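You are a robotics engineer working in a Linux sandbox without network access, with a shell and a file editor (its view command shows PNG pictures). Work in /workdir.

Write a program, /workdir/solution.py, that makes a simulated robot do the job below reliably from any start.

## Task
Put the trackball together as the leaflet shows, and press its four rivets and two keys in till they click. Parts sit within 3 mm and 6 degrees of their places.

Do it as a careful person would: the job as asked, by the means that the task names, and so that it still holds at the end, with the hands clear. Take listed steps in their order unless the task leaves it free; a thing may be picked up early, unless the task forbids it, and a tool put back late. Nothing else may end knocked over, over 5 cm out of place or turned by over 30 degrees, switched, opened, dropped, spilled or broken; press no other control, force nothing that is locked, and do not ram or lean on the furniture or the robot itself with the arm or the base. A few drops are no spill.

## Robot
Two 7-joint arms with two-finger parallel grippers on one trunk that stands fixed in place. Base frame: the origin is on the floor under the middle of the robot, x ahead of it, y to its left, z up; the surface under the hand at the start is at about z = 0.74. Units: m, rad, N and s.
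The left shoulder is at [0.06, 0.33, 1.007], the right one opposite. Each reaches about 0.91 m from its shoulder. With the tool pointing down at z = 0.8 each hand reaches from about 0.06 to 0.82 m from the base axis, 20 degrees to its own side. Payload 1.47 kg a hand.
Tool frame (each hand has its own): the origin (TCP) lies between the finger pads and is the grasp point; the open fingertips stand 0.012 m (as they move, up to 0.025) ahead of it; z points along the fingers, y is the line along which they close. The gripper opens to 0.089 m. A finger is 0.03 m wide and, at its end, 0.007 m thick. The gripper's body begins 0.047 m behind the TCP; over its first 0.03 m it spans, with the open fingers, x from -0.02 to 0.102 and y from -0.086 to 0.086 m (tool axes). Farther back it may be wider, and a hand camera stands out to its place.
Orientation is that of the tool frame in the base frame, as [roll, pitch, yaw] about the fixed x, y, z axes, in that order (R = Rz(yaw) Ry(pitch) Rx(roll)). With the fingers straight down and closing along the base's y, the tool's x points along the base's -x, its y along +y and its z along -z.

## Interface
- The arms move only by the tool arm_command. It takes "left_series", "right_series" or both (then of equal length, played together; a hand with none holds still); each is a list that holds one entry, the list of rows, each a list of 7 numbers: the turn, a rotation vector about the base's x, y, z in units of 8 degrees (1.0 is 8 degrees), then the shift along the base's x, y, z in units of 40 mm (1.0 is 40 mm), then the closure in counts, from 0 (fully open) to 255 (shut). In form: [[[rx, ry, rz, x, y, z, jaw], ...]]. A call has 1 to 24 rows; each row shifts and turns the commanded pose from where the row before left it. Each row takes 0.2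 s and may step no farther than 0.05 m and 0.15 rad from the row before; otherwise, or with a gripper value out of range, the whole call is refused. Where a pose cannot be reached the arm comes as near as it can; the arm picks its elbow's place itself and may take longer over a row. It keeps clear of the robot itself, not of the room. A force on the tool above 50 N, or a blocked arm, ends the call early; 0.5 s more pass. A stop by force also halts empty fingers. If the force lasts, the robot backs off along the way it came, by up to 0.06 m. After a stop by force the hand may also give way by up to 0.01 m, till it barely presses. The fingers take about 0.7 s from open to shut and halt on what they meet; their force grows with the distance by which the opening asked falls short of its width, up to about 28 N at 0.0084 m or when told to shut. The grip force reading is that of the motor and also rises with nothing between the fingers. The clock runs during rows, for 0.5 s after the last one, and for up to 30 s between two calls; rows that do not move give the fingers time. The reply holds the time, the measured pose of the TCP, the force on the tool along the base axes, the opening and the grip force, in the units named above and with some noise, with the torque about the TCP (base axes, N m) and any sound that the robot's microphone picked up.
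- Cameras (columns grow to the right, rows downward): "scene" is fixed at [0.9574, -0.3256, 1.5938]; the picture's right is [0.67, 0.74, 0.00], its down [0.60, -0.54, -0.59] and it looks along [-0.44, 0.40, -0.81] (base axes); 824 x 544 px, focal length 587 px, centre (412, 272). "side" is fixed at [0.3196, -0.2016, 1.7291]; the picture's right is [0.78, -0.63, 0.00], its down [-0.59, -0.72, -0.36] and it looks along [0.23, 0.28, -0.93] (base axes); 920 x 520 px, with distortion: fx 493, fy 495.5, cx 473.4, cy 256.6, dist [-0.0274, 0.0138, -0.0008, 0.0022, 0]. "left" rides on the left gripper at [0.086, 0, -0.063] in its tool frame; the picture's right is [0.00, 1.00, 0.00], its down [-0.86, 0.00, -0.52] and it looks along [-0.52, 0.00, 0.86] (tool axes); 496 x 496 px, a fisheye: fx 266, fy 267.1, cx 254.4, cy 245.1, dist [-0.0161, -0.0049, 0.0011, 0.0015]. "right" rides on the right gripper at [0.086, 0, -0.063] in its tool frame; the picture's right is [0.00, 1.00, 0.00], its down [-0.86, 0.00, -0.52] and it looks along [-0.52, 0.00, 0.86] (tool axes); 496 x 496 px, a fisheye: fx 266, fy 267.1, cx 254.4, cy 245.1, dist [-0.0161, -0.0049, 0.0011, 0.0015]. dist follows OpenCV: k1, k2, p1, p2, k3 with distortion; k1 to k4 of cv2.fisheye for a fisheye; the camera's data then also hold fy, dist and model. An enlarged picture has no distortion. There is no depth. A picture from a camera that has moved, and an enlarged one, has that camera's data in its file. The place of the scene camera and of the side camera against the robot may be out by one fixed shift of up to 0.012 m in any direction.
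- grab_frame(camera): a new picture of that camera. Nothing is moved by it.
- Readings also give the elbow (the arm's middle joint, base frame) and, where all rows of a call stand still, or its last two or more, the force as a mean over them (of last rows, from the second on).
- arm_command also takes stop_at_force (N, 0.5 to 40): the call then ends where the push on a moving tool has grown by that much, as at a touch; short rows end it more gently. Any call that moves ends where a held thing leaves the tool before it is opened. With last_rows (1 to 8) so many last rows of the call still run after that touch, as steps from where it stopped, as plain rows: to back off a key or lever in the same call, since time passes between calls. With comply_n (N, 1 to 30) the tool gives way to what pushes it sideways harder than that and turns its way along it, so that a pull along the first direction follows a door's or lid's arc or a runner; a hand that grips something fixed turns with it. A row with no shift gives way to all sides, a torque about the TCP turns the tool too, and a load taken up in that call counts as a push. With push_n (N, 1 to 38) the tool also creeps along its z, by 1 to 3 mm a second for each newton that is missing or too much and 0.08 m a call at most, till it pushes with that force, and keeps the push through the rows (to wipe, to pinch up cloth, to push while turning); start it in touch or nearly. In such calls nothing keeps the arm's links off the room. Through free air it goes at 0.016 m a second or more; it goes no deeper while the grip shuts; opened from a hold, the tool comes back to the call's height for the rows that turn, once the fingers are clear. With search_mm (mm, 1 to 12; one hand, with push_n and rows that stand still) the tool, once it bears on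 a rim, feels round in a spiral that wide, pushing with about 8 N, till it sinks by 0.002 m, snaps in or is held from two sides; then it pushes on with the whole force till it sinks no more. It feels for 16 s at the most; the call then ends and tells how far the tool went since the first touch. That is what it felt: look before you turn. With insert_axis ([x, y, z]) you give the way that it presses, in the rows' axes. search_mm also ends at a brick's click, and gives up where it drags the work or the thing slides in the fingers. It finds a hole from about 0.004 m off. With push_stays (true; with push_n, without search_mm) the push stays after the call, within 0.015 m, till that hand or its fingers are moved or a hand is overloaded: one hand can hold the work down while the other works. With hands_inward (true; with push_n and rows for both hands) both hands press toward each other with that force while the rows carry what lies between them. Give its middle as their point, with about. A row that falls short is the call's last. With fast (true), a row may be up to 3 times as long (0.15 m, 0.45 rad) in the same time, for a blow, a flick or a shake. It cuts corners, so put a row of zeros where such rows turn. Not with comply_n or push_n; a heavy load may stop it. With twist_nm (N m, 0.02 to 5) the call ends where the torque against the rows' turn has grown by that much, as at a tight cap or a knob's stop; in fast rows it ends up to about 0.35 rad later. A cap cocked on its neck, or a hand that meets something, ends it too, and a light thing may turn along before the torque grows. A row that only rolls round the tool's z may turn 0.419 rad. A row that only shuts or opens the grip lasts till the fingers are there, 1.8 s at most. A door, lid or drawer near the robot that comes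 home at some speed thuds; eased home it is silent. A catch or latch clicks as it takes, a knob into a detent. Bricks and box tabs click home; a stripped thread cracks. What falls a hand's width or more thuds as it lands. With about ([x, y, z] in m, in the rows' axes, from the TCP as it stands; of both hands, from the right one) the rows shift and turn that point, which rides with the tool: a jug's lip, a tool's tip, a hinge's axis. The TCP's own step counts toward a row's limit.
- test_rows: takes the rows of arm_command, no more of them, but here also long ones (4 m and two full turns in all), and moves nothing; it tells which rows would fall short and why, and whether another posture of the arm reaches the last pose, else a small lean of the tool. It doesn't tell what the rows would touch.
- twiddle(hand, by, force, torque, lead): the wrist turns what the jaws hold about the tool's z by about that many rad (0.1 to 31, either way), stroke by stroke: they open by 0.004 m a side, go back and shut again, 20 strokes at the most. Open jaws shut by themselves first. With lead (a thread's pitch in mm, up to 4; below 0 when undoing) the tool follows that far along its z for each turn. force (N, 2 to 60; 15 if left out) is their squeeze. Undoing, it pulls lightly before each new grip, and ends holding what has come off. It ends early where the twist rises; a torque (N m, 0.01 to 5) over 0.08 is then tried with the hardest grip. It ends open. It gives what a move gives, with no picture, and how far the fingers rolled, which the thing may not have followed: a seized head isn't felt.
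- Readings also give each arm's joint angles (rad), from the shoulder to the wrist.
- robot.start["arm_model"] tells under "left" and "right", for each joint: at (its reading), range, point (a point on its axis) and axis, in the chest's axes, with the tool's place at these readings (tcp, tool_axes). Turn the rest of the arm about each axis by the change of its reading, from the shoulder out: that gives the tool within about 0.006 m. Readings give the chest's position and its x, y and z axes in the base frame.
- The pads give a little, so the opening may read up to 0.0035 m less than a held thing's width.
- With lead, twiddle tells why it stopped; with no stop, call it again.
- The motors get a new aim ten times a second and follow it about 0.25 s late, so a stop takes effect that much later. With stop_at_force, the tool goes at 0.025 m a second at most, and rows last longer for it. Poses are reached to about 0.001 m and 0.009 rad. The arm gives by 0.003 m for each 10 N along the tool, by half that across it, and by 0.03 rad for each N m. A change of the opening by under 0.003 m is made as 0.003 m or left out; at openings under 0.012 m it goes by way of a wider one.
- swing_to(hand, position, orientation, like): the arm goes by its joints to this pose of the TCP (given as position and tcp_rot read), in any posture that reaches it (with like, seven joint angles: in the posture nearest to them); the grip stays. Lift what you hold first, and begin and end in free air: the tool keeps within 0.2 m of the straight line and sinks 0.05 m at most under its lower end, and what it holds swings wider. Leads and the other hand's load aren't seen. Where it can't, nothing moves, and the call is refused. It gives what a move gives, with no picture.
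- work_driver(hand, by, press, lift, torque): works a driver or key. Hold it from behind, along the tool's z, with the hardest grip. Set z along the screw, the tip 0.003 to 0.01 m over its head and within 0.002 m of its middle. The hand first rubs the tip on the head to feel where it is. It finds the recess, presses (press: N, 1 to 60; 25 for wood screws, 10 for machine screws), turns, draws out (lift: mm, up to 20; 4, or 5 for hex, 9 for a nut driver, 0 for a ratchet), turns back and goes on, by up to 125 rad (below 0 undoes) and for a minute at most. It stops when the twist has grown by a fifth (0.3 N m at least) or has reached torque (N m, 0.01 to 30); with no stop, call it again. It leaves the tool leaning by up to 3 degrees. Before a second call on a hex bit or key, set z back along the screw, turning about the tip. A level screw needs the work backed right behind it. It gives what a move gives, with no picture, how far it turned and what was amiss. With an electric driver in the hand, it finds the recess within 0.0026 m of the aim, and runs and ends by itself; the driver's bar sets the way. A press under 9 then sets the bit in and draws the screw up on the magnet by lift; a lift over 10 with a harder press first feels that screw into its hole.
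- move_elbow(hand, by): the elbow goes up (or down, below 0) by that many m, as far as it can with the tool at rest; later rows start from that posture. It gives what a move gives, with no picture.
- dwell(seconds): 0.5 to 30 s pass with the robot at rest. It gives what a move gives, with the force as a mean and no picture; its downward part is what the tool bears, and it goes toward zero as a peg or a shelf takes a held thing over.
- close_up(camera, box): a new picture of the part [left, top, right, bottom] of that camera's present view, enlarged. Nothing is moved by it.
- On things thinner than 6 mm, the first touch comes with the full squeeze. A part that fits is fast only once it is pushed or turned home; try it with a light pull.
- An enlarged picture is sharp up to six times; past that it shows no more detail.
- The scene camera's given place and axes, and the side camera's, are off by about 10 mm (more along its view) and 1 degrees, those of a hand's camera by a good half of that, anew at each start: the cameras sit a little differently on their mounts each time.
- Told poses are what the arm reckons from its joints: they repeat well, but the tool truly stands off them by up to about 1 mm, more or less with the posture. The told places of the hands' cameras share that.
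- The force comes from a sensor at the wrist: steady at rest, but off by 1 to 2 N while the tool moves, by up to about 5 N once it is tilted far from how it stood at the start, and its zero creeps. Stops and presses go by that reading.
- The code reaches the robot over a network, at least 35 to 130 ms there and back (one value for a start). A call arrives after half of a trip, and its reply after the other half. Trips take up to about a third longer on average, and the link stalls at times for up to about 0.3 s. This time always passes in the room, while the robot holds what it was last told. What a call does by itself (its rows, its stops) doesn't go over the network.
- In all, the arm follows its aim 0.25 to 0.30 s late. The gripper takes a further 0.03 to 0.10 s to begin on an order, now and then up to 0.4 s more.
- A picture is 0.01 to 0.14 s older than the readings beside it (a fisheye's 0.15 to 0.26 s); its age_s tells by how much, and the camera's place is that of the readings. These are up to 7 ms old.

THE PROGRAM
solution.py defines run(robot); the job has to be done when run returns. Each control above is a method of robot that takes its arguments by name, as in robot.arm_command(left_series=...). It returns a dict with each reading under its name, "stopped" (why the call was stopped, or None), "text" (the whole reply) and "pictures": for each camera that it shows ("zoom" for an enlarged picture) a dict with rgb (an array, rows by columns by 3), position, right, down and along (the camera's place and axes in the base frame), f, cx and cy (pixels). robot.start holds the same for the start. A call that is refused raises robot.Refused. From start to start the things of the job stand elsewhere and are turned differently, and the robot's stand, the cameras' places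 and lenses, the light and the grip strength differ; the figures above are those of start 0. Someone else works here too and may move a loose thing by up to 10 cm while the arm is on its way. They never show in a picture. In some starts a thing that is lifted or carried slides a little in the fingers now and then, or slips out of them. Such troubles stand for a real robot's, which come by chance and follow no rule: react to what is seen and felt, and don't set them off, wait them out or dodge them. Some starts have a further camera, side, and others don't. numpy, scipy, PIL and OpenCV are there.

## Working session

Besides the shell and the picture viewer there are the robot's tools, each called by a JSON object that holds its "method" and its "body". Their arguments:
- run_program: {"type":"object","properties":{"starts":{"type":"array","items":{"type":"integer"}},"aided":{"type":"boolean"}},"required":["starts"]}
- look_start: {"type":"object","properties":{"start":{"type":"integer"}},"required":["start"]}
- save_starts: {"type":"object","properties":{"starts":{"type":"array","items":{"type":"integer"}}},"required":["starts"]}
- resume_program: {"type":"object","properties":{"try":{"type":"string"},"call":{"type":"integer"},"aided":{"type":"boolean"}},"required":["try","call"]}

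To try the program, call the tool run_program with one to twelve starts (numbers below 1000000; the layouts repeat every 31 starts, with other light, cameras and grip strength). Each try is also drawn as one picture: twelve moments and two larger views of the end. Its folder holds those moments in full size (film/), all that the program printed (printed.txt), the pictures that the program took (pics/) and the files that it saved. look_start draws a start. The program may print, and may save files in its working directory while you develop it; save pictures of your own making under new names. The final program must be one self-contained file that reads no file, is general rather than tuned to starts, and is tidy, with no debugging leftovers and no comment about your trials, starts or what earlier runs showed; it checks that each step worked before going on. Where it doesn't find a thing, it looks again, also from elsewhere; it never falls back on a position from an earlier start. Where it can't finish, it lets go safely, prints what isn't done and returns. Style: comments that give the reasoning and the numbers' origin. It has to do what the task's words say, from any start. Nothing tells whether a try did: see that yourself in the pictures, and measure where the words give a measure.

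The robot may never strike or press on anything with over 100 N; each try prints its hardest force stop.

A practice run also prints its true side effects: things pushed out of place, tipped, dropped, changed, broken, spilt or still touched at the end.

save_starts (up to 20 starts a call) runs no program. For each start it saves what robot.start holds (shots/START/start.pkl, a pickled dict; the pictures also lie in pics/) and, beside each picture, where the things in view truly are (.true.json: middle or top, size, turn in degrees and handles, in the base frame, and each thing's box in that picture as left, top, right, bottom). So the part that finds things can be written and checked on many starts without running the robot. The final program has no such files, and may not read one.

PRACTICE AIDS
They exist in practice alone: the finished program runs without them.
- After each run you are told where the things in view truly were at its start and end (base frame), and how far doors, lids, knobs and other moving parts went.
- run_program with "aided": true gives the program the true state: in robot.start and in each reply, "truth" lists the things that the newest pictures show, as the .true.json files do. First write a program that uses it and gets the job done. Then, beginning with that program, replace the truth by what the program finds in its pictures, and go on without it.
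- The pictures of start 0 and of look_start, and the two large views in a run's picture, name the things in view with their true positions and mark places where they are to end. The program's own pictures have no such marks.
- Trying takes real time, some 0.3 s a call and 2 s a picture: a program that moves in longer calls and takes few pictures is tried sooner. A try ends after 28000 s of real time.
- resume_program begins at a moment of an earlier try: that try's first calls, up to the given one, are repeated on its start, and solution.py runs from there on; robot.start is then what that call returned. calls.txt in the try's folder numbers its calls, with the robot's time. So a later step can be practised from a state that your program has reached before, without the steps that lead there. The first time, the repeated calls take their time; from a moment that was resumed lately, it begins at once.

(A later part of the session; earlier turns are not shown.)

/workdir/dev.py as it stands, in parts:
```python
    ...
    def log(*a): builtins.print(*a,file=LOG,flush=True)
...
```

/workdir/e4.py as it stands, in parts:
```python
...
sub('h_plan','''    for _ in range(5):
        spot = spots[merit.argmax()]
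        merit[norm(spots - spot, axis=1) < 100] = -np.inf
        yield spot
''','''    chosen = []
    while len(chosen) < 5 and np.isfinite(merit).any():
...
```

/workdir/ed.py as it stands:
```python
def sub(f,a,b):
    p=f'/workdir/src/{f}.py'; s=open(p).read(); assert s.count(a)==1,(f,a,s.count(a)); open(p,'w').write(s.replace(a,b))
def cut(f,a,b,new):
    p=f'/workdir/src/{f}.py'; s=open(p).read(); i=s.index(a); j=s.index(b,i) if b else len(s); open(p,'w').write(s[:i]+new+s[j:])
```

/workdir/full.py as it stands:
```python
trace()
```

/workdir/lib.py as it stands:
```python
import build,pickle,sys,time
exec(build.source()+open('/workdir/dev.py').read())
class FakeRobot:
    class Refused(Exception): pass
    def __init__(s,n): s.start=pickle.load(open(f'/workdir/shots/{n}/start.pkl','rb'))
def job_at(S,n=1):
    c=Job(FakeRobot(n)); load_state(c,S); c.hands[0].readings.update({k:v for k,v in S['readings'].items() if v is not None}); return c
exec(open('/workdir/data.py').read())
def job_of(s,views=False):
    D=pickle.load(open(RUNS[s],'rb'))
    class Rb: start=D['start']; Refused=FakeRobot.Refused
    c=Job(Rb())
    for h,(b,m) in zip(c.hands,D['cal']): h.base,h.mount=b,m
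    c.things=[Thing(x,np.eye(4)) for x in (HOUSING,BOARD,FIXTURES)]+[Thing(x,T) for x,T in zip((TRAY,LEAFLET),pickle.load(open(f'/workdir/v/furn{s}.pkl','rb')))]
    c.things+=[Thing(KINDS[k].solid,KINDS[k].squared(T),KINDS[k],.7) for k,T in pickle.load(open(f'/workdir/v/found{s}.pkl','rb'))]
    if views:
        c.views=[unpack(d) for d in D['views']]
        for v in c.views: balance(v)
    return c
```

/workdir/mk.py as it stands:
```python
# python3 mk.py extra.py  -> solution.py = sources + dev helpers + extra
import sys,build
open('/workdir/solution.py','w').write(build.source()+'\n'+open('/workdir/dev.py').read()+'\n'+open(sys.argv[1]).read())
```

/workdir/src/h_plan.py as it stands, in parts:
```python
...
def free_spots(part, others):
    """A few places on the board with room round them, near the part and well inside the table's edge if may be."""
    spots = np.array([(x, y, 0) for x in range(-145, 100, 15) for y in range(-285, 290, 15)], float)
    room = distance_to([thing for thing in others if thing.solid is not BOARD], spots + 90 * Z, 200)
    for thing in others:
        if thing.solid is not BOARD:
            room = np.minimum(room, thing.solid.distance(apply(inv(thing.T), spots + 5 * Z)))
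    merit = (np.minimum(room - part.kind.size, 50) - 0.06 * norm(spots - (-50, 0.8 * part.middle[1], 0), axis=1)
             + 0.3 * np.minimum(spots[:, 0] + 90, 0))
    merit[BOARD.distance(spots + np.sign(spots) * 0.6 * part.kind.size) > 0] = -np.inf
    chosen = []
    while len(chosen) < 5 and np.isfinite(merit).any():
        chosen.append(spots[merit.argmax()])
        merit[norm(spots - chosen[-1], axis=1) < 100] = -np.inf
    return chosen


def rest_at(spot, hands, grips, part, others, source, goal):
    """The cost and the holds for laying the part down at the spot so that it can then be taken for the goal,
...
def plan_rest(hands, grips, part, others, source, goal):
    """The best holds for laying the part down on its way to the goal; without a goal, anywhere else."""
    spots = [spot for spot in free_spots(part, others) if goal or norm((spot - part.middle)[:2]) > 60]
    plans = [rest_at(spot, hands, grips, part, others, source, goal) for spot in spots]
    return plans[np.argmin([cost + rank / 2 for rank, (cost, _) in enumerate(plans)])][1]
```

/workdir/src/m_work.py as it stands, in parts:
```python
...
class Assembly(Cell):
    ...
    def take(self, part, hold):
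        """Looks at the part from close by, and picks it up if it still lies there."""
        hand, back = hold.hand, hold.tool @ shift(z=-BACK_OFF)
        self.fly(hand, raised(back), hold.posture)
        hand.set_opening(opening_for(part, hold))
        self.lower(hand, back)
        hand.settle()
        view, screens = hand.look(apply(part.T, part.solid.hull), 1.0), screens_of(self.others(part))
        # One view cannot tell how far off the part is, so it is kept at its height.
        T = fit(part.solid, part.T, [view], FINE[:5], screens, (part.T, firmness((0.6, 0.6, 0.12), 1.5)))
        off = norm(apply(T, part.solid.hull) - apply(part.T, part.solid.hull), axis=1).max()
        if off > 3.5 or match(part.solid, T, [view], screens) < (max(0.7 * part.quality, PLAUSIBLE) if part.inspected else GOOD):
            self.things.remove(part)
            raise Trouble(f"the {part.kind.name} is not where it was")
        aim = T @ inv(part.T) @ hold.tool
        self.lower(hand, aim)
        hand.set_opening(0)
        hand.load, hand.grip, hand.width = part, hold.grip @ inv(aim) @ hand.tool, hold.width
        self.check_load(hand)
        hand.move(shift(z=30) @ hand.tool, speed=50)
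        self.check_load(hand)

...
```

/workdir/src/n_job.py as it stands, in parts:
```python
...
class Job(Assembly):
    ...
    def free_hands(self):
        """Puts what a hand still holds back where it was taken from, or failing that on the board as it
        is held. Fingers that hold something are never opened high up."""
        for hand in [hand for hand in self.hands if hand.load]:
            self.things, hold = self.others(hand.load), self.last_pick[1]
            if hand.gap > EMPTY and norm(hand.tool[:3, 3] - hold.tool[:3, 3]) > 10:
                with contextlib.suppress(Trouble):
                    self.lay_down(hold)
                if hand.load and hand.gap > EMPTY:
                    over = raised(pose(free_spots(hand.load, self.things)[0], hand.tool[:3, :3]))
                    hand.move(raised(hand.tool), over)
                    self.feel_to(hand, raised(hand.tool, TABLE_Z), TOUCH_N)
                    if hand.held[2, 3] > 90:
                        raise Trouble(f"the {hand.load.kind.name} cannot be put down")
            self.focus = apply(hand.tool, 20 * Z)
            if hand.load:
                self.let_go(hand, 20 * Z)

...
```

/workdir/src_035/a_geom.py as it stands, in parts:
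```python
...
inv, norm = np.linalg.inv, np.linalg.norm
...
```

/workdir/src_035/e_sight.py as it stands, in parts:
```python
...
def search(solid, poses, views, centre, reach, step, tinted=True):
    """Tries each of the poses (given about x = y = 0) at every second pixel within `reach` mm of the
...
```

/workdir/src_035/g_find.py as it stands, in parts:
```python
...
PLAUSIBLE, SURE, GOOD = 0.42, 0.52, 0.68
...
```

```bash
cd /workdir && for s in 71 72; do echo "#### $s"; grep -n -B4 -A2 "^Step" runs/035_start$s/log.txt | grep -v "REFUSED\|register" | cut -c1-190; done
```

```text
#### 71
40-  audit 0:0.83/0.3,-0.1,0 1:0.83/0.5,0.1,0 2:0.81/0.6,-0.2,1 3:0.78/0.5,-0.1,1 4:0.77/0.8,-0.1,2 5:0.77/0.5,0.3,0 base [0.4, 0.4, 0.0] pic 18
41-== 6 switch 0 t 456 call 272 cpu 81 MB 478
42-  took switch [105.0, 258.0, 10.4] left 20 gap 20.0 lean 15 cost 3.7 match 0.86 of 0.77 off [-0.1, 0.5, 0.0] pic 19 
43-    [283] HEARD thud tip [47.9, 105.5, 158.3]
44:Step 7, put in the switch: the left arm did not get there (stopped (left hand): the held thing left the tool; the commanded pose is now the measured one).
45-  stock 4 gone [] new swi[55,161,6]0.75/90
46-== 6 switch 1 t 495 call 297 cpu 84 MB 478
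--
49-    [312] 6.0 the held thing left the tool; the commanded pose is now the measured o tip [-115.4, 81.6, 98.1] gap 0.0
50-    [314] 4.0 FORCE tip [-114.7, 81.4, 21.1] gap 0.0
51-    [315] 4.0 FORCE tip [-115.2, 81.5, 21.1] gap 0.0
52-  laid down [-124.3, 93.3, 6.0] lean 45 the switch is not rightly in the fingers
53:Step 7, put in the switch: the switch is not rightly in the fingers.
54-  stock 4 gone [] new swi[-117,89,6]0.77/90
55-== 6 switch 2 t 568 call 330 cpu 103 MB 478
--
78-    [435] 4.0 FORCE tip [-13.5, -196.3, 31.4] gap 45.5
79-  laid down [35.0, -180.0, 0.0] lean 20 
80-== 8 cover 1 t 764 call 437 cpu 122 MB 478
81-  took cover [35.0, -180.0, 16.5] left 29.8 gap 37.4 lean 30 cost 3.6 match 0.88 of 0.87 off [2.4, 1.1, 0.1] pic 29 the cover is not where it was
82:Step 9, put in the cover: the cover is not where it was.
83-  stock 4 gone [] new cov[37,-180,17]0.82/0
84-== 8 cover 2 t 804 call 458 cpu 125 MB 478
85-  took cover [36.5, -180.1, 16.9] right 55.1 gap 54.4 lean 20 cost 3.0 match 0.88 of 0.82 off [0.3, -0.6, 0.0] pic 30 
88-    [472] HEARD thud tip [24.8, -125.7, 151.2]
89:Step 9, put in the cover: the right arm did not get there (stopped (right hand): the held thing left the tool; the commanded pose is now the measured one).
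90-  stock 4 gone [] new cov[11,-167,17]0.85/0
91-== 8 cover 3 t 846 call 486 cpu 127 MB 478
--
104-  took rivet [-119.4, -238.9, 7.2] left 14.0 gap 13.7 lean 60 cost 6.7 match 0.88 of 0.77 off [0.5, 2.1, -0.0] pic 37 
105-  held [-1.1, -0.8, -0.7, -0.0, -2.2, 0.0] 0.88 pic 38
107-  feel the rivet is not rightly in the fingers 2 drop 7.0 lean 28 | -0.7,-0.8,12.8~ 0.1,-1.2,14.0
108:Step 11, put in the rivet: the rivet is not rightly in the fingers.
109-  stock 4 gone [] new riv[-61,63,55]0.81/1
110-== 10 rivet 1 t 1020 call 586 cpu 157 MB 478
#### 72
76-== 11 rivet 0 t 748 call 456 cpu 147 MB 467
77-    [463] 6.0 FORCE tip [4.1, -342.3, -0.6] gap 18.4
78-    [464] 6.0 FORCE tip [4.5, -342.0, -0.6] gap 18.4
79-  took rivet [-5.4, -326.5, -0.1] right 14.0 gap 18.4 lean 1 cost 5.6 match 0.85 of 0.86 off [-0.5, 0.3, 0.0] pic 34 the hand met something on its way down
80:Step 12, put in the rivet: the hand met something on its way down.
81-  stock 4 gone ['rivet'] new riv[-5,-327,0]0.78/109
82-== 11 rivet 1 t 808 call 477 cpu 188 MB 467
--
92-== 12 rivet 0 t 914 call 526 cpu 216 MB 467
93-    [533] 6.0 FORCE tip [-0.2, -337.6, 9.4] gap 18.9
94-    [534] 6.0 FORCE tip [-0.4, -337.9, 9.1] gap 18.4
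95-  took rivet [-5.5, -326.7, 0.3] right 14.0 gap 18.4 lean 52 cost 34.0 match 0.95 of 0.78 off [0.2, -0.5, 0.0] pic 39 the hand met something on its way down
96:Step 13, put in the rivet: the hand met something on its way down.
97-  stock 4 gone ['rivet'] new riv[-7,-328,-1]0.77/94
98-== 12 rivet 1 t 955 call 547 cpu 224 MB 467
--
106-  held [-0.1, 0.3, -0.1, 0.1, -0.7, -0.0] 0.63 pic 42
108-  feel the rivet is not rightly in the fingers 13 drop 7.0 lean 19 | 0.4,0.4,14.4~ -0.7,-0.1,14.6 1.0,-0.8,14.6 1.1,0.5,14.5 .. 0.1,2.0,14.6 1.7,-0.5,15.1 -2.4,-0.5,14.9~ -1.1,2.1,13.3
109:Step 13, put in the rivet: the rivet is not rightly in the fingers.
110-  stock 4 gone [] new riv[170,172,3]0.80/179
111-== 12 rivet 3 t 1080 call 614 cpu 238 MB 467
112-  took rivet [169.8, 172.2, 3.1] left 5.9 gap 0.0 lean 30 cost 6.1 match 0.87 of 0.8 off [-1.2, -0.1, -0.1] pic 43 the rivet is not rightly in the fingers
113:Step 13, put in the rivet: the rivet is not rightly in the fingers.
114-  stock 4 gone [] new riv[171,173,2]0.68/180
115-== 12 rivet 4 t 1141 call 637 cpu 264 MB 467
--
148-== 14 key 0 t 1435 call 774 cpu 318 MB 467
149-  took key [-116.0, -147.8, 9.8] right 28 gap 28.1 lean 0 cost 1.9 match 0.75 of 0.69 off [0.1, -0.8, 0.1] pic 52 
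150-  held [-0.4, 0.7, -1.6, 0.0, 2.1, 0.1] 0.59 pic 53
152:Step 15, put in the key: the key would not go in as it was held.
153-  laid down [-116.0, -147.8, 9.8] lean 0 
154-  stock 4 gone [] new key[-116,-146,10]0.70/0
```

```bash
cd /workdir && sed -n 76,125p runs/035_start72/log.txt | grep -v "REFUSED\|register" | cut -c1-170; sed -n 148,165p runs/035_start72/log.txt | cut -c1-170; python3 - <<'EOF'
import cv2,numpy as np
def pic(run,n):
    im=cv2.imread(f'runs/{run}/steps{n//20}.jpg'); k=n%20; return im[k//5*300:k//5*300+300,k%5*300:k%5*300+300]
ims=[pic('035_start72',n) for n in (34,39,41,42,43,53)]+[pic('035_start71',n) for n in (37,38)]
cv2.imwrite('v/m.png',np.vstack([np.hstack(ims[:4]),np.hstack(ims[4:])]))
EOF
```

```text
== 11 rivet 0 t 748 call 456 cpu 147 MB 467
    [463] 6.0 FORCE tip [4.1, -342.3, -0.6] gap 18.4
    [464] 6.0 FORCE tip [4.5, -342.0, -0.6] gap 18.4
  took rivet [-5.4, -326.5, -0.1] right 14.0 gap 18.4 lean 1 cost 5.6 match 0.85 of 0.86 off [-0.5, 0.3, 0.0] pic 34 the hand met something on its way down
Step 12, put in the rivet: the hand met something on its way down.
  stock 4 gone ['rivet'] new riv[-5,-327,0]0.78/109
== 11 rivet 1 t 808 call 477 cpu 188 MB 467
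  took rivet [-86.9, -106.3, 7.0] right 14.0 gap 13.5 lean 9 cost 3.5 match 0.91 of 0.79 off [-0.3, 0.0, 0.0] pic 35 
  laid down [-144.0, -59.0, 5.5] lean 7 
== 11 rivet 2 t 862 call 493 cpu 210 MB 467
  took rivet [-144.0, -59.0, 5.5] right 14.0 gap 14.0 lean 63 cost 5.8 match 0.86 of 0.79 off [0.1, 2.2, 0.0] pic 36 
  held [-0.5, 0.0, -0.5, -0.1, 0.7, 0.0] 0.86 pic 37
  feel True 2 drop 3.0 lean 10 | -0.1,0.3,12.5~ -0.4,-0.3,8.8
  audit 8:0.88/0.7,0.1,0 9:0.84/0.4,1.6,1 10:0.85/0.6,1.6,2 11:0.87/0.3,1.5,1 base [-0.3, 0.2, 0.1] pic 38
== 12 rivet 0 t 914 call 526 cpu 216 MB 467
    [533] 6.0 FORCE tip [-0.2, -337.6, 9.4] gap 18.9
    [534] 6.0 FORCE tip [-0.4, -337.9, 9.1] gap 18.4
  took rivet [-5.5, -326.7, 0.3] right 14.0 gap 18.4 lean 52 cost 34.0 match 0.95 of 0.78 off [0.2, -0.5, 0.0] pic 39 the hand met something on its way down
Step 13, put in the rivet: the hand met something on its way down.
  stock 4 gone ['rivet'] new riv[-7,-328,-1]0.77/94
== 12 rivet 1 t 955 call 547 cpu 224 MB 467
  took rivet [-6.6, -328.4, -1.5] right 14.0 gap 15.1 lean 23 cost 36.3 match 0.83 of 0.77 off [-0.3, -0.1, 0.0] pic 40 
    [561] 4.0 FORCE tip [8.1, -195.8, 8.0] gap 15.1
  laid down [6.4, -195.4, 5.5] lean 3 
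== 12 rivet 2 t 996 call 564 cpu 233 MB 467
  took rivet [6.4, -195.4, 5.5] right 14.0 gap 14.3 lean 53 cost 5.2 match 0.59 of 0.77 off [-0.0, -0.3, 0.0] pic 41 
  held [-0.1, 0.3, -0.1, 0.1, -0.7, -0.0] 0.63 pic 42
  feel the rivet is not rightly in the fingers 13 drop 7.0 lean 19 | 0.4,0.4,14.4~ -0.7,-0.1,14.6 1.0,-0.8,14.6 1.1,0.5,14.5 .. 0.1,2.0,14.6 1.7,-0.5,15.1 -2.4,-0.5,14.9~
Step 13, put in the rivet: the rivet is not rightly in the fingers.
  stock 4 gone [] new riv[170,172,3]0.80/179
== 12 rivet 3 t 1080 call 614 cpu 238 MB 467
  took rivet [169.8, 172.2, 3.1] left 5.9 gap 0.0 lean 30 cost 6.1 match 0.87 of 0.8 off [-1.2, -0.1, -0.1] pic 43 the rivet is not rightly in the fingers
Step 13, put in the rivet: the rivet is not rightly in the fingers.
  stock 4 gone [] new riv[171,173,2]0.68/180
== 12 rivet 4 t 1141 call 637 cpu 264 MB 467
  took rivet [171.2, 172.7, 2.3] left 5.9 gap 5.9 lean 30 cost 13.7 match 0.89 of 0.68 off [-0.3, -0.4, -0.0] pic 44 
  laid down [-131.4, 105.4, 6.9] lean 60 
== 12 rivet 5 t 1197 call 655 cpu 289 MB 467
  took rivet [-131.5, 105.4, 6.9] right 14.0 gap 13.5 lean 0 cost 3.4 match 0.84 of 0.68 off [0.6, 1.2, -0.0] pic 45 
    [671] 4.0 FORCE tip [-153.6, 75.4, 7.8] gap 13.5
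  laid down [-144.3, 58.8, 5.5] lean 17 
== 12 rivet 6 t 1249 call 673 cpu 305 MB 467
  took rivet [-144.3, 58.7, 5.5] left 14.0 gap 13.5 lean 63 cost 6.3 match 0.87 of 0.68 off [0.8, 1.0, -0.0] pic 46 
== 14 key 0 t 1435 call 774 cpu 318 MB 467
  took key [-116.0, -147.8, 9.8] right 28 gap 28.1 lean 0 cost 1.9 match 0.75 of 0.69 off [0.1, -0.8, 0.1] pic 52 
  held [-0.4, 0.7, -1.6, 0.0, 2.1, 0.1] 0.59 pic 53
  register [-0.4, -0.4, -0.1, 0.0]
Step 15, put in the key: the key would not go in as it was held.
  laid down [-116.0, -147.8, 9.8] lean 0 
  stock 4 gone [] new key[-116,-146,10]0.70/0
== 14 key 1 t 1502 call 809 cpu 322 MB 467
  took key [-116.4, -146.0, 10.0] right 28 gap 28.1 lean 0 cost 1.9 match 0.74 of 0.7 off [-0.2, -0.4, 0.0] pic 54 
  held [1.4, 0.8, -0.5, 0.1, 0.2, 0.2] 0.78 pic 55
  register [-0.4, 0.1, -0.1, -0.1]
  feel True 2 drop 6.0 lean 0 | 0.1,0.4,10.6~ 0.0,0.3,4.6~
  audit 8:0.88/0.7,0.2,0 9:0.84/0.7,0.3,1 10:0.87/0.9,0.5,1 11:0.90/0.6,0.4,1 12:0.88/0.9,0.6,2 13:0.71/0.3,3.0,2 14:0.75/0.3,2.5,3 base [0.3, 0.1, -0.1] pic 56
== 13 key 0 t 1550 call 839 cpu 326 MB 467
    [844] HEARD snap tip [-49.6, -29.6, 66.0]
    [844] 22 FORCE tip [-49.6, -29.6, 66.0] gap 0.0
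== 14 key 0 t 1564 call 845 cpu 327 MB 467
    [851] HEARD snap tip [-50.2, 29.7, 65.9]
```

View /workdir/v/m.png

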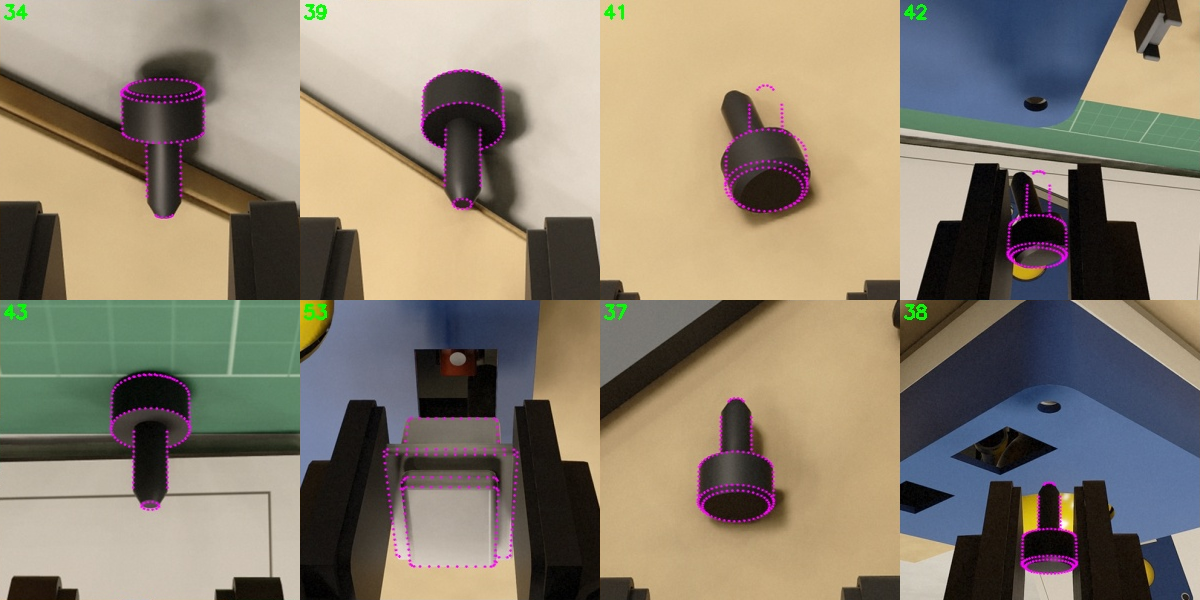

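```bash
cd /workdir && grep -n "SURE\|GOOD\|PLAUSIBLE" src/g_find.py src/e_sight.py | head; cat > t64.py <<'EOF'
import glob,re,collections,numpy as np
H=collections.defaultdict(list); T=collections.defaultdict(list)
for f in sorted(glob.glob('runs/03[458]_start*/log.txt')):
    L=open(f).read().split('\n'); kind=None; name=f[5:8]+'/'+f.split('start')[1].split('/')[0]
    for i,l in enumerate(L):
        nxt=next((x for x in L[i+1:] if x.startswith(('  feel','  held','Step','==','  laid'))),'')
        if l.startswith('  took'):
            kind=l.split()[1]; m=re.search(r'match ([\d.]+) of ([\d.]+).*pic (\d+) (.*)',l)
            if 'not where' not in l: T[kind].append((float(m[1]),float(m[2]),name+':'+m[3],'X' if m[4] else ''))
        if l.startswith('  held'):
            m=re.search(r'\] ([\d.]+) pic (\d+)',l); w=nxt.split()
            H[kind].append((float(m[1]),name+':'+m[2],(w[1][0]+re.search(r'(\d+) drop',nxt)[1]) if w[0]=='feel' else w[0]))
for k in H:
    v=sorted(H[k]); print('held',k,len(v),'median',v[len(v)//2][0],' '.join('%.2f %s %s |'%x for x in v[:9]))
for k in T:
    v=sorted(T[k],key=lambda x:x[0]); print('took',k,len(v),'median',v[len(v)//2][0],' '.join('%.2f/%.2f %s%s |'%x for x in v[:9]))
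EOF
python3 t64.py
```

```text
src/g_find.py:76:PLAUSIBLE, SURE, GOOD = 0.42, 0.52, 0.68
src/g_find.py:150:    while len(results) < 4 and PLAUSIBLE / 2 < max(quality for quality, _ in results) < GOOD:
src/g_find.py:156:    if quality > PLAUSIBLE / 2:
src/g_find.py:178:            sure = [thing for thing in found if thing.quality > SURE]
src/g_find.py:184:                if PLAUSIBLE < quality < GOOD:
src/g_find.py:190:                    if thing.quality > PLAUSIBLE and overlap(kind.solid, thing.T, found) < 3:
held encoder 51 median 0.87 0.78 034/76:5 T2 | 0.79 035/70:5 T2 | 0.81 034/57:4 T2 | 0.82 034/56:4 T2 | 0.82 034/58:4 T2 | 0.82 034/64:4 T2 | 0.82 035/93:4 T2 | 0.83 034/59:4 T2 | 0.83 034/62:4 T2 |
held idler 24 median 0.85 0.79 035/66:8 T2 | 0.80 038/68:8 T2 | 0.81 038/91:9 T2 | 0.82 034/55:8 T2 | 0.83 034/62:7 T2 | 0.83 034/63:8 T3 | 0.83 035/73:7 T2 | 0.84 034/58:7 T2 | 0.84 035/71:7 T2 |
held sensor 46 median 0.82 0.65 034/61:11 T5 | 0.66 034/60:17 T8 | 0.68 035/72:10 T2 | 0.74 034/56:10 T2 | 0.75 034/55:11 T2 | 0.75 035/69:10 T3 | 0.76 034/57:11 T4 | 0.76 034/57:18 T2 | 0.76 034/76:11 T8 |
held switch 45 median 0.67 0.21 034/57:24 Step | 0.48 034/57:26 T21 | 0.56 035/67:17 T2 | 0.57 035/67:23 T8 | 0.57 035/70:19 T2 | 0.59 034/63:20 T2 | 0.59 034/64:17 T3 | 0.59 035/71:17 T2 | 0.60 034/59:19 T2 |
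held ball 21 median 0.87 0.76 035/69:22 T2 | 0.79 035/71:26 T2 | 0.80 034/60:26 T2 | 0.81 034/58:26 T2 | 0.83 035/89:24 T2 | 0.84 034/64:23 T2 | 0.84 034/76:25 T2 | 0.85 034/65:22 T2 | 0.86 034/59:22 T2 |
held cover 21 median 0.9 0.73 034/65:25 T2 | 0.85 034/64:26 T2 | 0.86 035/70:28 T2 | 0.86 035/93:26 T4 | 0.87 034/55:26 T2 | 0.87 035/92:30 T2 | 0.88 034/57:35 T2 | 0.88 035/89:28 T2 | 0.89 035/67:29 T2 |
held rivet 89 median 0.89 0.63 035/72:42 t13 | 0.77 034/62:28 T5 | 0.83 034/59:39 T3 | 0.83 034/63:43 T2 | 0.84 034/59:35 T3 | 0.84 035/72:47 T3 | 0.85 034/57:41 T2 | 0.85 034/58:34 T3 | 0.85 034/60:40 T2 |
held key 42 median 0.71 0.54 035/69:43 T4 | 0.54 035/70:48 T2 | 0.55 034/58:62 T2 | 0.55 034/65:48 T3 | 0.58 034/65:44 T49 | 0.58 035/89:47 T2 | 0.59 034/58:58 T2 | 0.59 035/72:53 Step | 0.59 035/92:46 T2 |
took encoder 55 median 0.81 0.76/0.62 034/65:0 | 0.76/0.70 035/66:1 | 0.77/0.73 034/64:3 | 0.78/0.67 034/55:1 | 0.78/0.70 034/57:0 | 0.78/0.74 035/92:0 | 0.78/0.72 038/91:0 | 0.79/0.73 034/60:0 | 0.79/0.71 035/91:0 |
took idler 33 median 0.78 0.66/0.55 034/63:7 | 0.72/0.69 035/66:7 | 0.72/0.66 035/67:7 | 0.74/0.71 034/56:6 | 0.74/0.64 034/58:6 | 0.74/0.71 034/64:6X | 0.74/0.68 038/91:7 | 0.75/0.74 035/69:6 | 0.75/0.73 035/72:6 |
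took sensor 58 median 0.86 0.74/0.78 035/69:12 | 0.76/0.73 034/60:16 | 0.78/0.73 034/62:12 | 0.78/0.70 035/70:14 | 0.78/0.77 035/93:12 | 0.80/0.78 034/64:13 | 0.81/0.75 034/57:17 | 0.81/0.59 034/61:10 | 0.81/0.75 035/72:12 |
took switch 66 median 0.85 0.59/0.83 034/61:19 | 0.73/0.77 035/69:15 | 0.78/0.73 034/60:19 | 0.79/0.83 034/61:21 | 0.79/0.76 035/89:16X | 0.80/0.74 034/55:16 | 0.80/0.68 034/58:19 | 0.80/0.65 034/61:25 | 0.81/0.70 035/67:19 |
took ball 21 median 0.92 0.87/0.72 034/65:21 | 0.87/0.78 035/67:25 | 0.87/0.78 035/73:21 | 0.88/0.81 034/55:22 | 0.89/0.77 034/58:25 | 0.90/0.86 035/69:21 | 0.90/0.80 035/70:24 | 0.90/0.83 035/89:23 | 0.91/0.79 034/60:25 |
took cover 26 median 0.89 0.84/0.85 034/64:25 | 0.84/0.84 034/65:24 | 0.85/0.89 034/60:28 | 0.86/0.81 035/70:27 | 0.86/0.85 035/71:31 | 0.87/0.84 034/57:34 | 0.87/0.85 034/58:28 | 0.87/0.88 035/89:26 | 0.87/0.85 035/93:25 |
took rivet 154 median 0.86 0.59/0.77 035/72:41 | 0.71/0.64 034/65:38 | 0.78/0.72 034/57:43 | 0.78/0.71 034/65:33 | 0.78/0.68 035/92:35 | 0.79/0.73 035/70:33 | 0.80/0.78 035/71:44 | 0.80/0.81 035/73:30 | 0.81/0.71 034/65:27 |
took key 45 median 0.74 0.60/0.54 035/70:47 | 0.68/0.67 034/60:49 | 0.68/0.62 035/67:45 | 0.69/0.65 034/58:49X | 0.69/0.58 034/65:41 | 0.69/0.71 035/89:46 | 0.70/0.56 034/57:55 | 0.70/0.62 034/58:61 | 0.70/0.59 035/67:49 |
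```

```bash
cd /workdir && cat > e6.py <<'EOF'
from ed import *
sub('h_plan','''    """A few places on the board with room round them, near the part and well inside the table's edge if may be."""''',
'''    """A few places on the board and their merits, the best first: with room round them, on the part's side,
    and well away from the table's near edge, over which a part that slips could roll."""''')
sub('h_plan','''        chosen.append(spots[merit.argmax()])
        merit[norm(spots - chosen[-1], axis=1) < 100] = -np.inf
''','''        spot = spots[merit.argmax()]
        chosen.append((spot, merit.max()))
        merit[norm(spots - spot, axis=1) < 100] = -np.inf
''')
cut('h_plan','    spots = [spot for spot in free_spots(part, others) if goal',None,'''    plans = [(cost - 0.15 * merit, holds) for spot, merit in free_spots(part, others)
             if goal or norm((spot - part.middle)[:2]) > 60
             for cost, holds in [rest_at(spot, hands, grips, part, others, source, goal)]]
    return min(plans, key=lambda plan: plan[0], default=(0, None))[1]
''')
sub('n_job','free_spots(hand.load, self.things)[0]','free_spots(hand.load, self.things)[0][0]')
sub('m_work','max(0.7 * part.quality, PLAUSIBLE)','max(0.85 * part.quality, PLAUSIBLE)')
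EOF
PYTHONPATH=. python3 e6.py; sed -n 1,235p src/g_find.py
```

```text
# ----------------------------------------------------------------------------------------------
# Finding the loose parts, however they lie.
# ----------------------------------------------------------------------------------------------

class Kind:
    """A sort of part. `cues` are the colours that give it away and `grain` the mm to a pixel at which it is
    searched for; `ups` the directions of its own frame that may point up when it lies about; `twins` the
    turns that leave it the same; `drops` the heights over its seat from which it may be let go."""

    def __init__(self, name, solid, count, cues, grain, ups, yaws, twins, drops):
        self.name, self.solid, self.count, self.grain = name, solid, count, grain
        self.cues, self.twins, self.drops = [COLOURS.index(colour) for colour in cues], np.array(twins), drops
        self.size = np.ptp(solid.hull, axis=0).max() / 2
        self.poses = np.array([turn(Z, yaw) @ self.lying(up) for up in ups for yaw in np.arange(yaws) * 360 / yaws])

    def lying(self, up):
        """The pose in which it rests on the plane z = 0, over the origin, with `up` pointing up."""
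        T = pose(R=Rotation.align_vectors([Z], [unit(np.array(up, float))])[0].as_matrix())
        hull = apply(T, self.solid.hull)
        return shift(*-hull.mean(0)[:2], -hull[:, 2].min()) @ T

    def squared(self, T):
        """The same pose with a round part's free spin set so that its y is level."""
        if self.solid is BALL:
            return pose(T[:3, 3])
        if len(self.twins) > 2:
            axis = Z if self.solid is RIVET else X
            return min((T @ turn(axis, a) for a in range(180)), key=lambda spun: abs(spun[2, 1]))
        return T


class Thing:
    def __init__(self, solid, T, kind=None, quality=1.0):
        self.solid, self.T, self.kind, self.quality = solid, T, kind, quality
        self.seat = None                          # where it has been put, once that is done
        self.inspected = False                    # whether it has been looked at from all round

    @property
    def middle(self):
        return apply(self.T, (self.solid.hull.min(0) + self.solid.hull.max(0)) / 2)


def solids(things):
    return [(thing.solid, thing.T) for thing in things]


def screens_of(things):
    """The solids that may hide a part. The board is sunk a little, or it would hide the lower edges of what lies on it."""
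    return [(solid, shift(z=-2) @ T if solid is BOARD else T) for solid, T in solids(things)]


# Flat on any face, or leaning by 22 or 45 degrees on the board's edge or on something else.
ANY_UP = [up for up in itertools.product((-1, -0.4, 0, 0.4, 1), repeat=3) if max(np.abs(up)) == 1]
HALF_UPS = [up for up in ANY_UP if up[:2] >= (0, 0)]               # for parts alike after half a turn
ROUND_UPS = [(np.sin(a), 0, np.cos(a)) for a in np.radians(np.arange(0, 181, 15))]
TILTED_UPS = [Z] + [turn(Z, a)[:3, :3] @ (0.18, 0, 1) for a in range(0, 360, 60)]
ROLLER_UPS = [(np.sin(a), 0, np.cos(a)) for a in np.radians([-90, -40, -27, -16, -7, 0, 7, 16, 27, 40, 90])]
SAME, HALF_TURNS = [np.eye(4)], [np.eye(4), turn(Z, 180)]
ROLLS, SPINS = ([turn(axis, a) for a in range(0, 360, 15)] for axis in (X, Z))
# In the order in which they are looked for: what is found no longer misleads the search for the rest.
# A part is let go no higher than where its seat's walls already guide it.
KINDS = {kind.name: kind for kind in (
    Kind("ball", BALL, 1, ["yellow"], 1.5, [Z], 1, [S @ turn(Y, a) for S in SPINS for a in range(-45, 46, 15)], [0]),
    Kind("cover", COVER, 1, ["blue"], 1.8, TILTED_UPS, 90, SAME, [0, 10, 13, 16, 19]),
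    Kind("switch", SWITCH, 2, ["orange"], 0.9, HALF_UPS, 24, HALF_TURNS, [0, 2, 4]),
    Kind("encoder", ENCODER, 2, ["black", "steel"], 1.0, ROLLER_UPS, 36, ROLLS, [0, 1.2, 2.4]),
    Kind("sensor", SENSOR, 2, ["black", "green"], 1.0, ANY_UP, 24, SAME, [0, 2]),
    Kind("rivet", RIVET, 4, ["black"], 0.8, ROUND_UPS, 24, SPINS, [3, 5, 7]),
    Kind("idler", IDLER, 1, ["steel"], 1.0, ROLLER_UPS[5:], 36, [H @ R for H in HALF_TURNS for R in ROLLS], [0, 1.2, 2.4]),
    Kind("key", KEY, 2, ["white"], 1.0, HALF_UPS, 30, HALF_TURNS, [3, 6]))}


# True parts match by 0.5 to 0.9 (a white key on the white table least), other things by less than 0.4.
PLAUSIBLE, SURE, GOOD = 0.42, 0.52, 0.68


def likely_places(kind, views, hidden, centre, half):
    """Places within `half` of the centre where all views show the kind's colours amid edges of every
    direction (which the long edges of board and mat lack), the likeliest first."""
    step, total, count = 1.5, 0, 0
    cells, blur = (np.array(half) / step).astype(int), 0.5 * kind.size / step
    for view in views:
        plan, clear = view.plan_view(centre, cells, step, hidden)
        strength, heading = gradients(plan)
        maps = colour_maps(plan)
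        edges, along, across, *cues = (cv2.GaussianBlur(np.float32(layer * clear), (0, 0), blur) for layer in (
            strength, strength * np.cos(heading), strength * np.sin(heading), *(maps[k] for k in kind.cues)))
        share = cv2.GaussianBlur(np.float32(clear), (0, 0), blur) ** 2
        cue = np.maximum(edges - np.hypot(along, across), 0) * np.prod(cues, 0) ** (1 / len(cues))
        total, count = total + share * np.log(cue + 1e-4), count + share
    score = np.exp((total + 0.3 * np.log(1e-4)) / (count + 0.3))
    peaks = np.argwhere((score == cv2.dilate(score, np.ones((int(2 * blur) * 2 + 1,) * 2))) & (score > 1e-3))
    peaks = peaks[np.argsort(-score[tuple(peaks.T)])]
    return centre + step * np.pad(peaks - cells, ((0, 0), (0, 1)))


def ground_levels(place, radius, things):
    """The heights of the surfaces on which something at this place may rest."""
    spots = place * (1, 1, 0) + radius * spread(60) * (1, 1, 0)
    heights = np.arange(TABLE_Z, 60)
    columns = spots[:, None] + heights[:, None] * Z
    filled = np.min([thing.solid.distance(apply(inv(thing.T), columns)) for thing in things], 0) <= 0
    levels, counts = np.unique(np.where(filled, heights, TABLE_Z).max(1), return_counts=True)
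    base = 0.0 if BOARD.distance(place * (1, 1, 0)) <= 0 else TABLE_Z
    return sorted({base, *levels[counts >= 9]})


def overlap(solid, T, things):
    """How deep (mm) the solid at T would stick in the things or the table."""
    points = apply(T, solid.face[:, :3])
    depths = [-thing.solid.distance(apply(inv(thing.T), points)).min() for thing in things]
    return max(depths + [TABLE_Z - points[:, 2].min()])


def match(solid, T, views, screens):
    """How well the solid at T explains the views (0 to 1): its edges are there and it has its colours."""
    edges, counts = np.array([support(solid, T, view, 0.8, screens) for view in views]).T
    colours = [tint(solid, T, view, screens) for view in views]
    return np.average(edges * np.sqrt(colours), weights=counts + 1e-9)


def unlike(solid, T, poses):
    """How far (mm) the solid at each of the poses sticks out of the solid at T."""
    return solid.distance(apply(inv(T) @ poses, solid.hull)).max(-1)


def examine(kind, place, views, others):
    """The best match for a part of the kind near the place, and its pose."""
    levels = ground_levels(place, min(kind.size, 20), others)
    if kind.solid is COVER and norm(place[:2]) < 140:
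        levels = [0, 12, RIM_Z, 34, 44, 54]          # it may rest on the housing's wall or posts, or half on them
    place = place * (1, 1, 0) + (np.mean(levels) + 0.5 * min(kind.size, 30)) * Z
    probes, screens = square(place, 0.5 * kind.size), screens_of(others)
    views = sorted(views, key=lambda view: (-view.shows(probes, screens).sum(), norm(view.eye - place)))
    views = [view for view in views[:4] if view.shows(probes).any()]
    if not views:
        return 0.0, pose(place)

    def tried(T):
        T = fit(kind.solid, T, views, kind.grain * np.array([2.5, 2, 1.5, 1.2]), screens)
        # What is mostly hidden in every view could be anything.
        shown = max(view.shows(apply(T, kind.solid.face[::7, :3]), screens).mean() for view in views)
        return match(kind.solid, T, views, screens) * (overlap(kind.solid, T, others) < 3) * min(shown / 0.7, 1), T

    poses = np.vstack([shift(z=height) @ kind.poses for height in levels])
    poses = search(kind.solid, poses, views, place, 6 + 0.5 * kind.size, kind.grain)[0][:200]
    results = [tried(poses[0])]
    while len(results) < 4 and PLAUSIBLE / 2 < max(quality for quality, _ in results) < GOOD:
        poses = poses[np.minimum(unlike(kind.solid, results[-1][1], poses), unlike(kind.solid, poses[0], poses)) > 3]
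        if not len(poses):
            break
        results.append(tried(poses[0]))
    quality, T = max(results, key=lambda result: result[0])
    if quality > PLAUSIBLE / 2:
        # With its main body in the same place but turned end for end, a part can look much the same.
        body = pose(kind.solid.bodies[0][0].T[:3, 3])
        flips = [T @ body @ turn(axis, 180) @ inv(body) for axis in (X, Z)]
        results += [tried(flip) for flip in flips if unlike(kind.solid, T, flip) > 2]
    return max(results, key=lambda result: result[0])


def find(kind, count, views, others, centre, half):
    """Up to `count` parts of the kind within `half` of the centre, beside the known other things.
    It looks on the open ground first, then on the fixtures, in the housing and on the cover."""
    found, tried = [], []
    areas = [([BOARD], centre, half), ([BOARD, FIXTURES], centre, half)]
    areas += [([thing.solid], apply(thing.T, height * Z), (90, 90)) for thing in others
              for solid, height in ((HOUSING, FLOOR_Z + 12), (COVER, COVER_HEIGHT + 7)) if thing.solid is solid]
    for bare, middle, reach in areas:
        hidden = solids(thing for thing in others
                        if thing.solid not in bare and apply(thing.T, thing.solid.hull)[:, 2].max() > middle[2] - 6)
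        places = list(likely_places(kind, views, hidden, middle, reach))
        if kind.solid is COVER and HOUSING in bare:
            places.insert(0, middle)
        for place in [p for p in places if all(norm(p - other) > 4 for other in tried)][:count + 9]:
            sure = [thing for thing in found if thing.quality > SURE]
            if len(sure) >= count:
                return sure
            if all(norm((thing.middle - place)[:2]) > kind.size for thing in sure):
                tried.append(place)
                quality, T = examine(kind, place, views, others + sure)
                if PLAUSIBLE < quality < GOOD:
                    # The place was but a guess; a second search, centred on what was found, may do better.
                    again = examine(kind, Thing(kind.solid, T).middle, views, others + sure)
                    quality, T = max((quality, T), again, key=lambda result: result[0])
                rivals, found = found + [Thing(kind.solid, kind.squared(T), kind, quality)], []
                for thing in sorted(rivals, key=lambda thing: -thing.quality):
                    if thing.quality > PLAUSIBLE and overlap(kind.solid, thing.T, found) < 3:
                        found.append(thing)
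    return found[:count]


def square(centre, half):
    return np.array(centre, float) + half * np.array([(a, b, 0) for a in (-1, 1) for b in (-1, 1)])


def balance(view):
    """Sets the view's gain so that the board, the commonest thing in it, has its true colour."""
    spots = np.array([(x, y, 0) for x in range(-170, 121, 10) for y in range(-315, 316, 10)], float)
    spots = spots[view.shows(spots, [(HOUSING, np.eye(4))])]
    colours = view.sample(view.project(spots)[None], 1.5)[0] / view.gain
    view.gain = np.float32(BOARD_RGB / np.median(colours, 0))
    return view.gain


def find_tray(views):
    """The tray, if it stands off the board's left end, where the hands have to keep off it."""
    centre, turns = np.array([100.0, 430, 30]), np.array([shift(z=TABLE_Z) @ turn(Z, a) for a in range(-44, 45, 2)])
    views = [view for view in views if view.shows(square(centre, 60)).sum() >= 2]
    if not views:
        return []
    T = search(TRAY, turns, views, centre, 90, 2.5, tinted=False)[0][0]
    T = fit(TRAY, T, views, (6, 4, 3), (), (T, firmness((5, 5, 0.1), (0.1, 0.1, 2))))
    return [Thing(TRAY, T)] if max(support(TRAY, T, view, 1.5)[0] for view in views) > 0.5 else []


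def find_leaflet(views):
    """The leaflet stands behind the board. Its foot throws a thin dark line as long as it is wide."""
    step, cells, total, count = 1.5, np.array([70, 260]), 0, 1e-3
    centre = np.array([BOARD.hull[:, 0].max() + 8 + step * cells[0], 0, TABLE_Z])
    for view in views:
        plan, clear = view.plan_view(centre, cells, step)
        dip = cv2.morphologyEx(np.log(plan.mean(2) + 15), cv2.MORPH_BLACKHAT, np.ones((7, 1)))
        total, count = total + clear * np.minimum(dip, 0.4), count + clear
    best = (0.0, None)
    for yaw in np.arange(-25, 25.1, 0.25):
        line = np.zeros((141, 301), np.float32)
        foot = apply(turn(Z, yaw), np.linspace(-210, 210, 281)[:, None] * Y)[:, :2] / step + (70, 150)
        line[tuple(np.round(foot).astype(int).T)] = 1 / len(foot)
        darkness = cv2.filter2D(np.float32(total / count), -1, line, borderType=cv2.BORDER_CONSTANT)
        place = step * (np.array(np.unravel_index(darkness.argmax(), darkness.shape)) - cells)
        best = max(best, (darkness.max(), pose(centre) @ shift(*place) @ turn(Z, yaw)), key=lambda result: result[0])
    return [Thing(LEAFLET, best[1])] if best[0] > 0.12 else []
```

```bash
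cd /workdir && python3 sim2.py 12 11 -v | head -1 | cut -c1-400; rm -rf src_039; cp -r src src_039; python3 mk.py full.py
```

```text
11 OK 4 68s riv:r14/0(3)[69,45,45]>REST6,-150 riv:l14/50(6)[45,93,101,101,116]>40(9) key:r28/1(2)[45,77,101,124]>0(4) key:r28/23(2)[45,45,45,101,101,124]>0(4) 
Exception ignored on flushing sys.stdout:
BrokenPipeError: [Errno 32] Broken pipe
```

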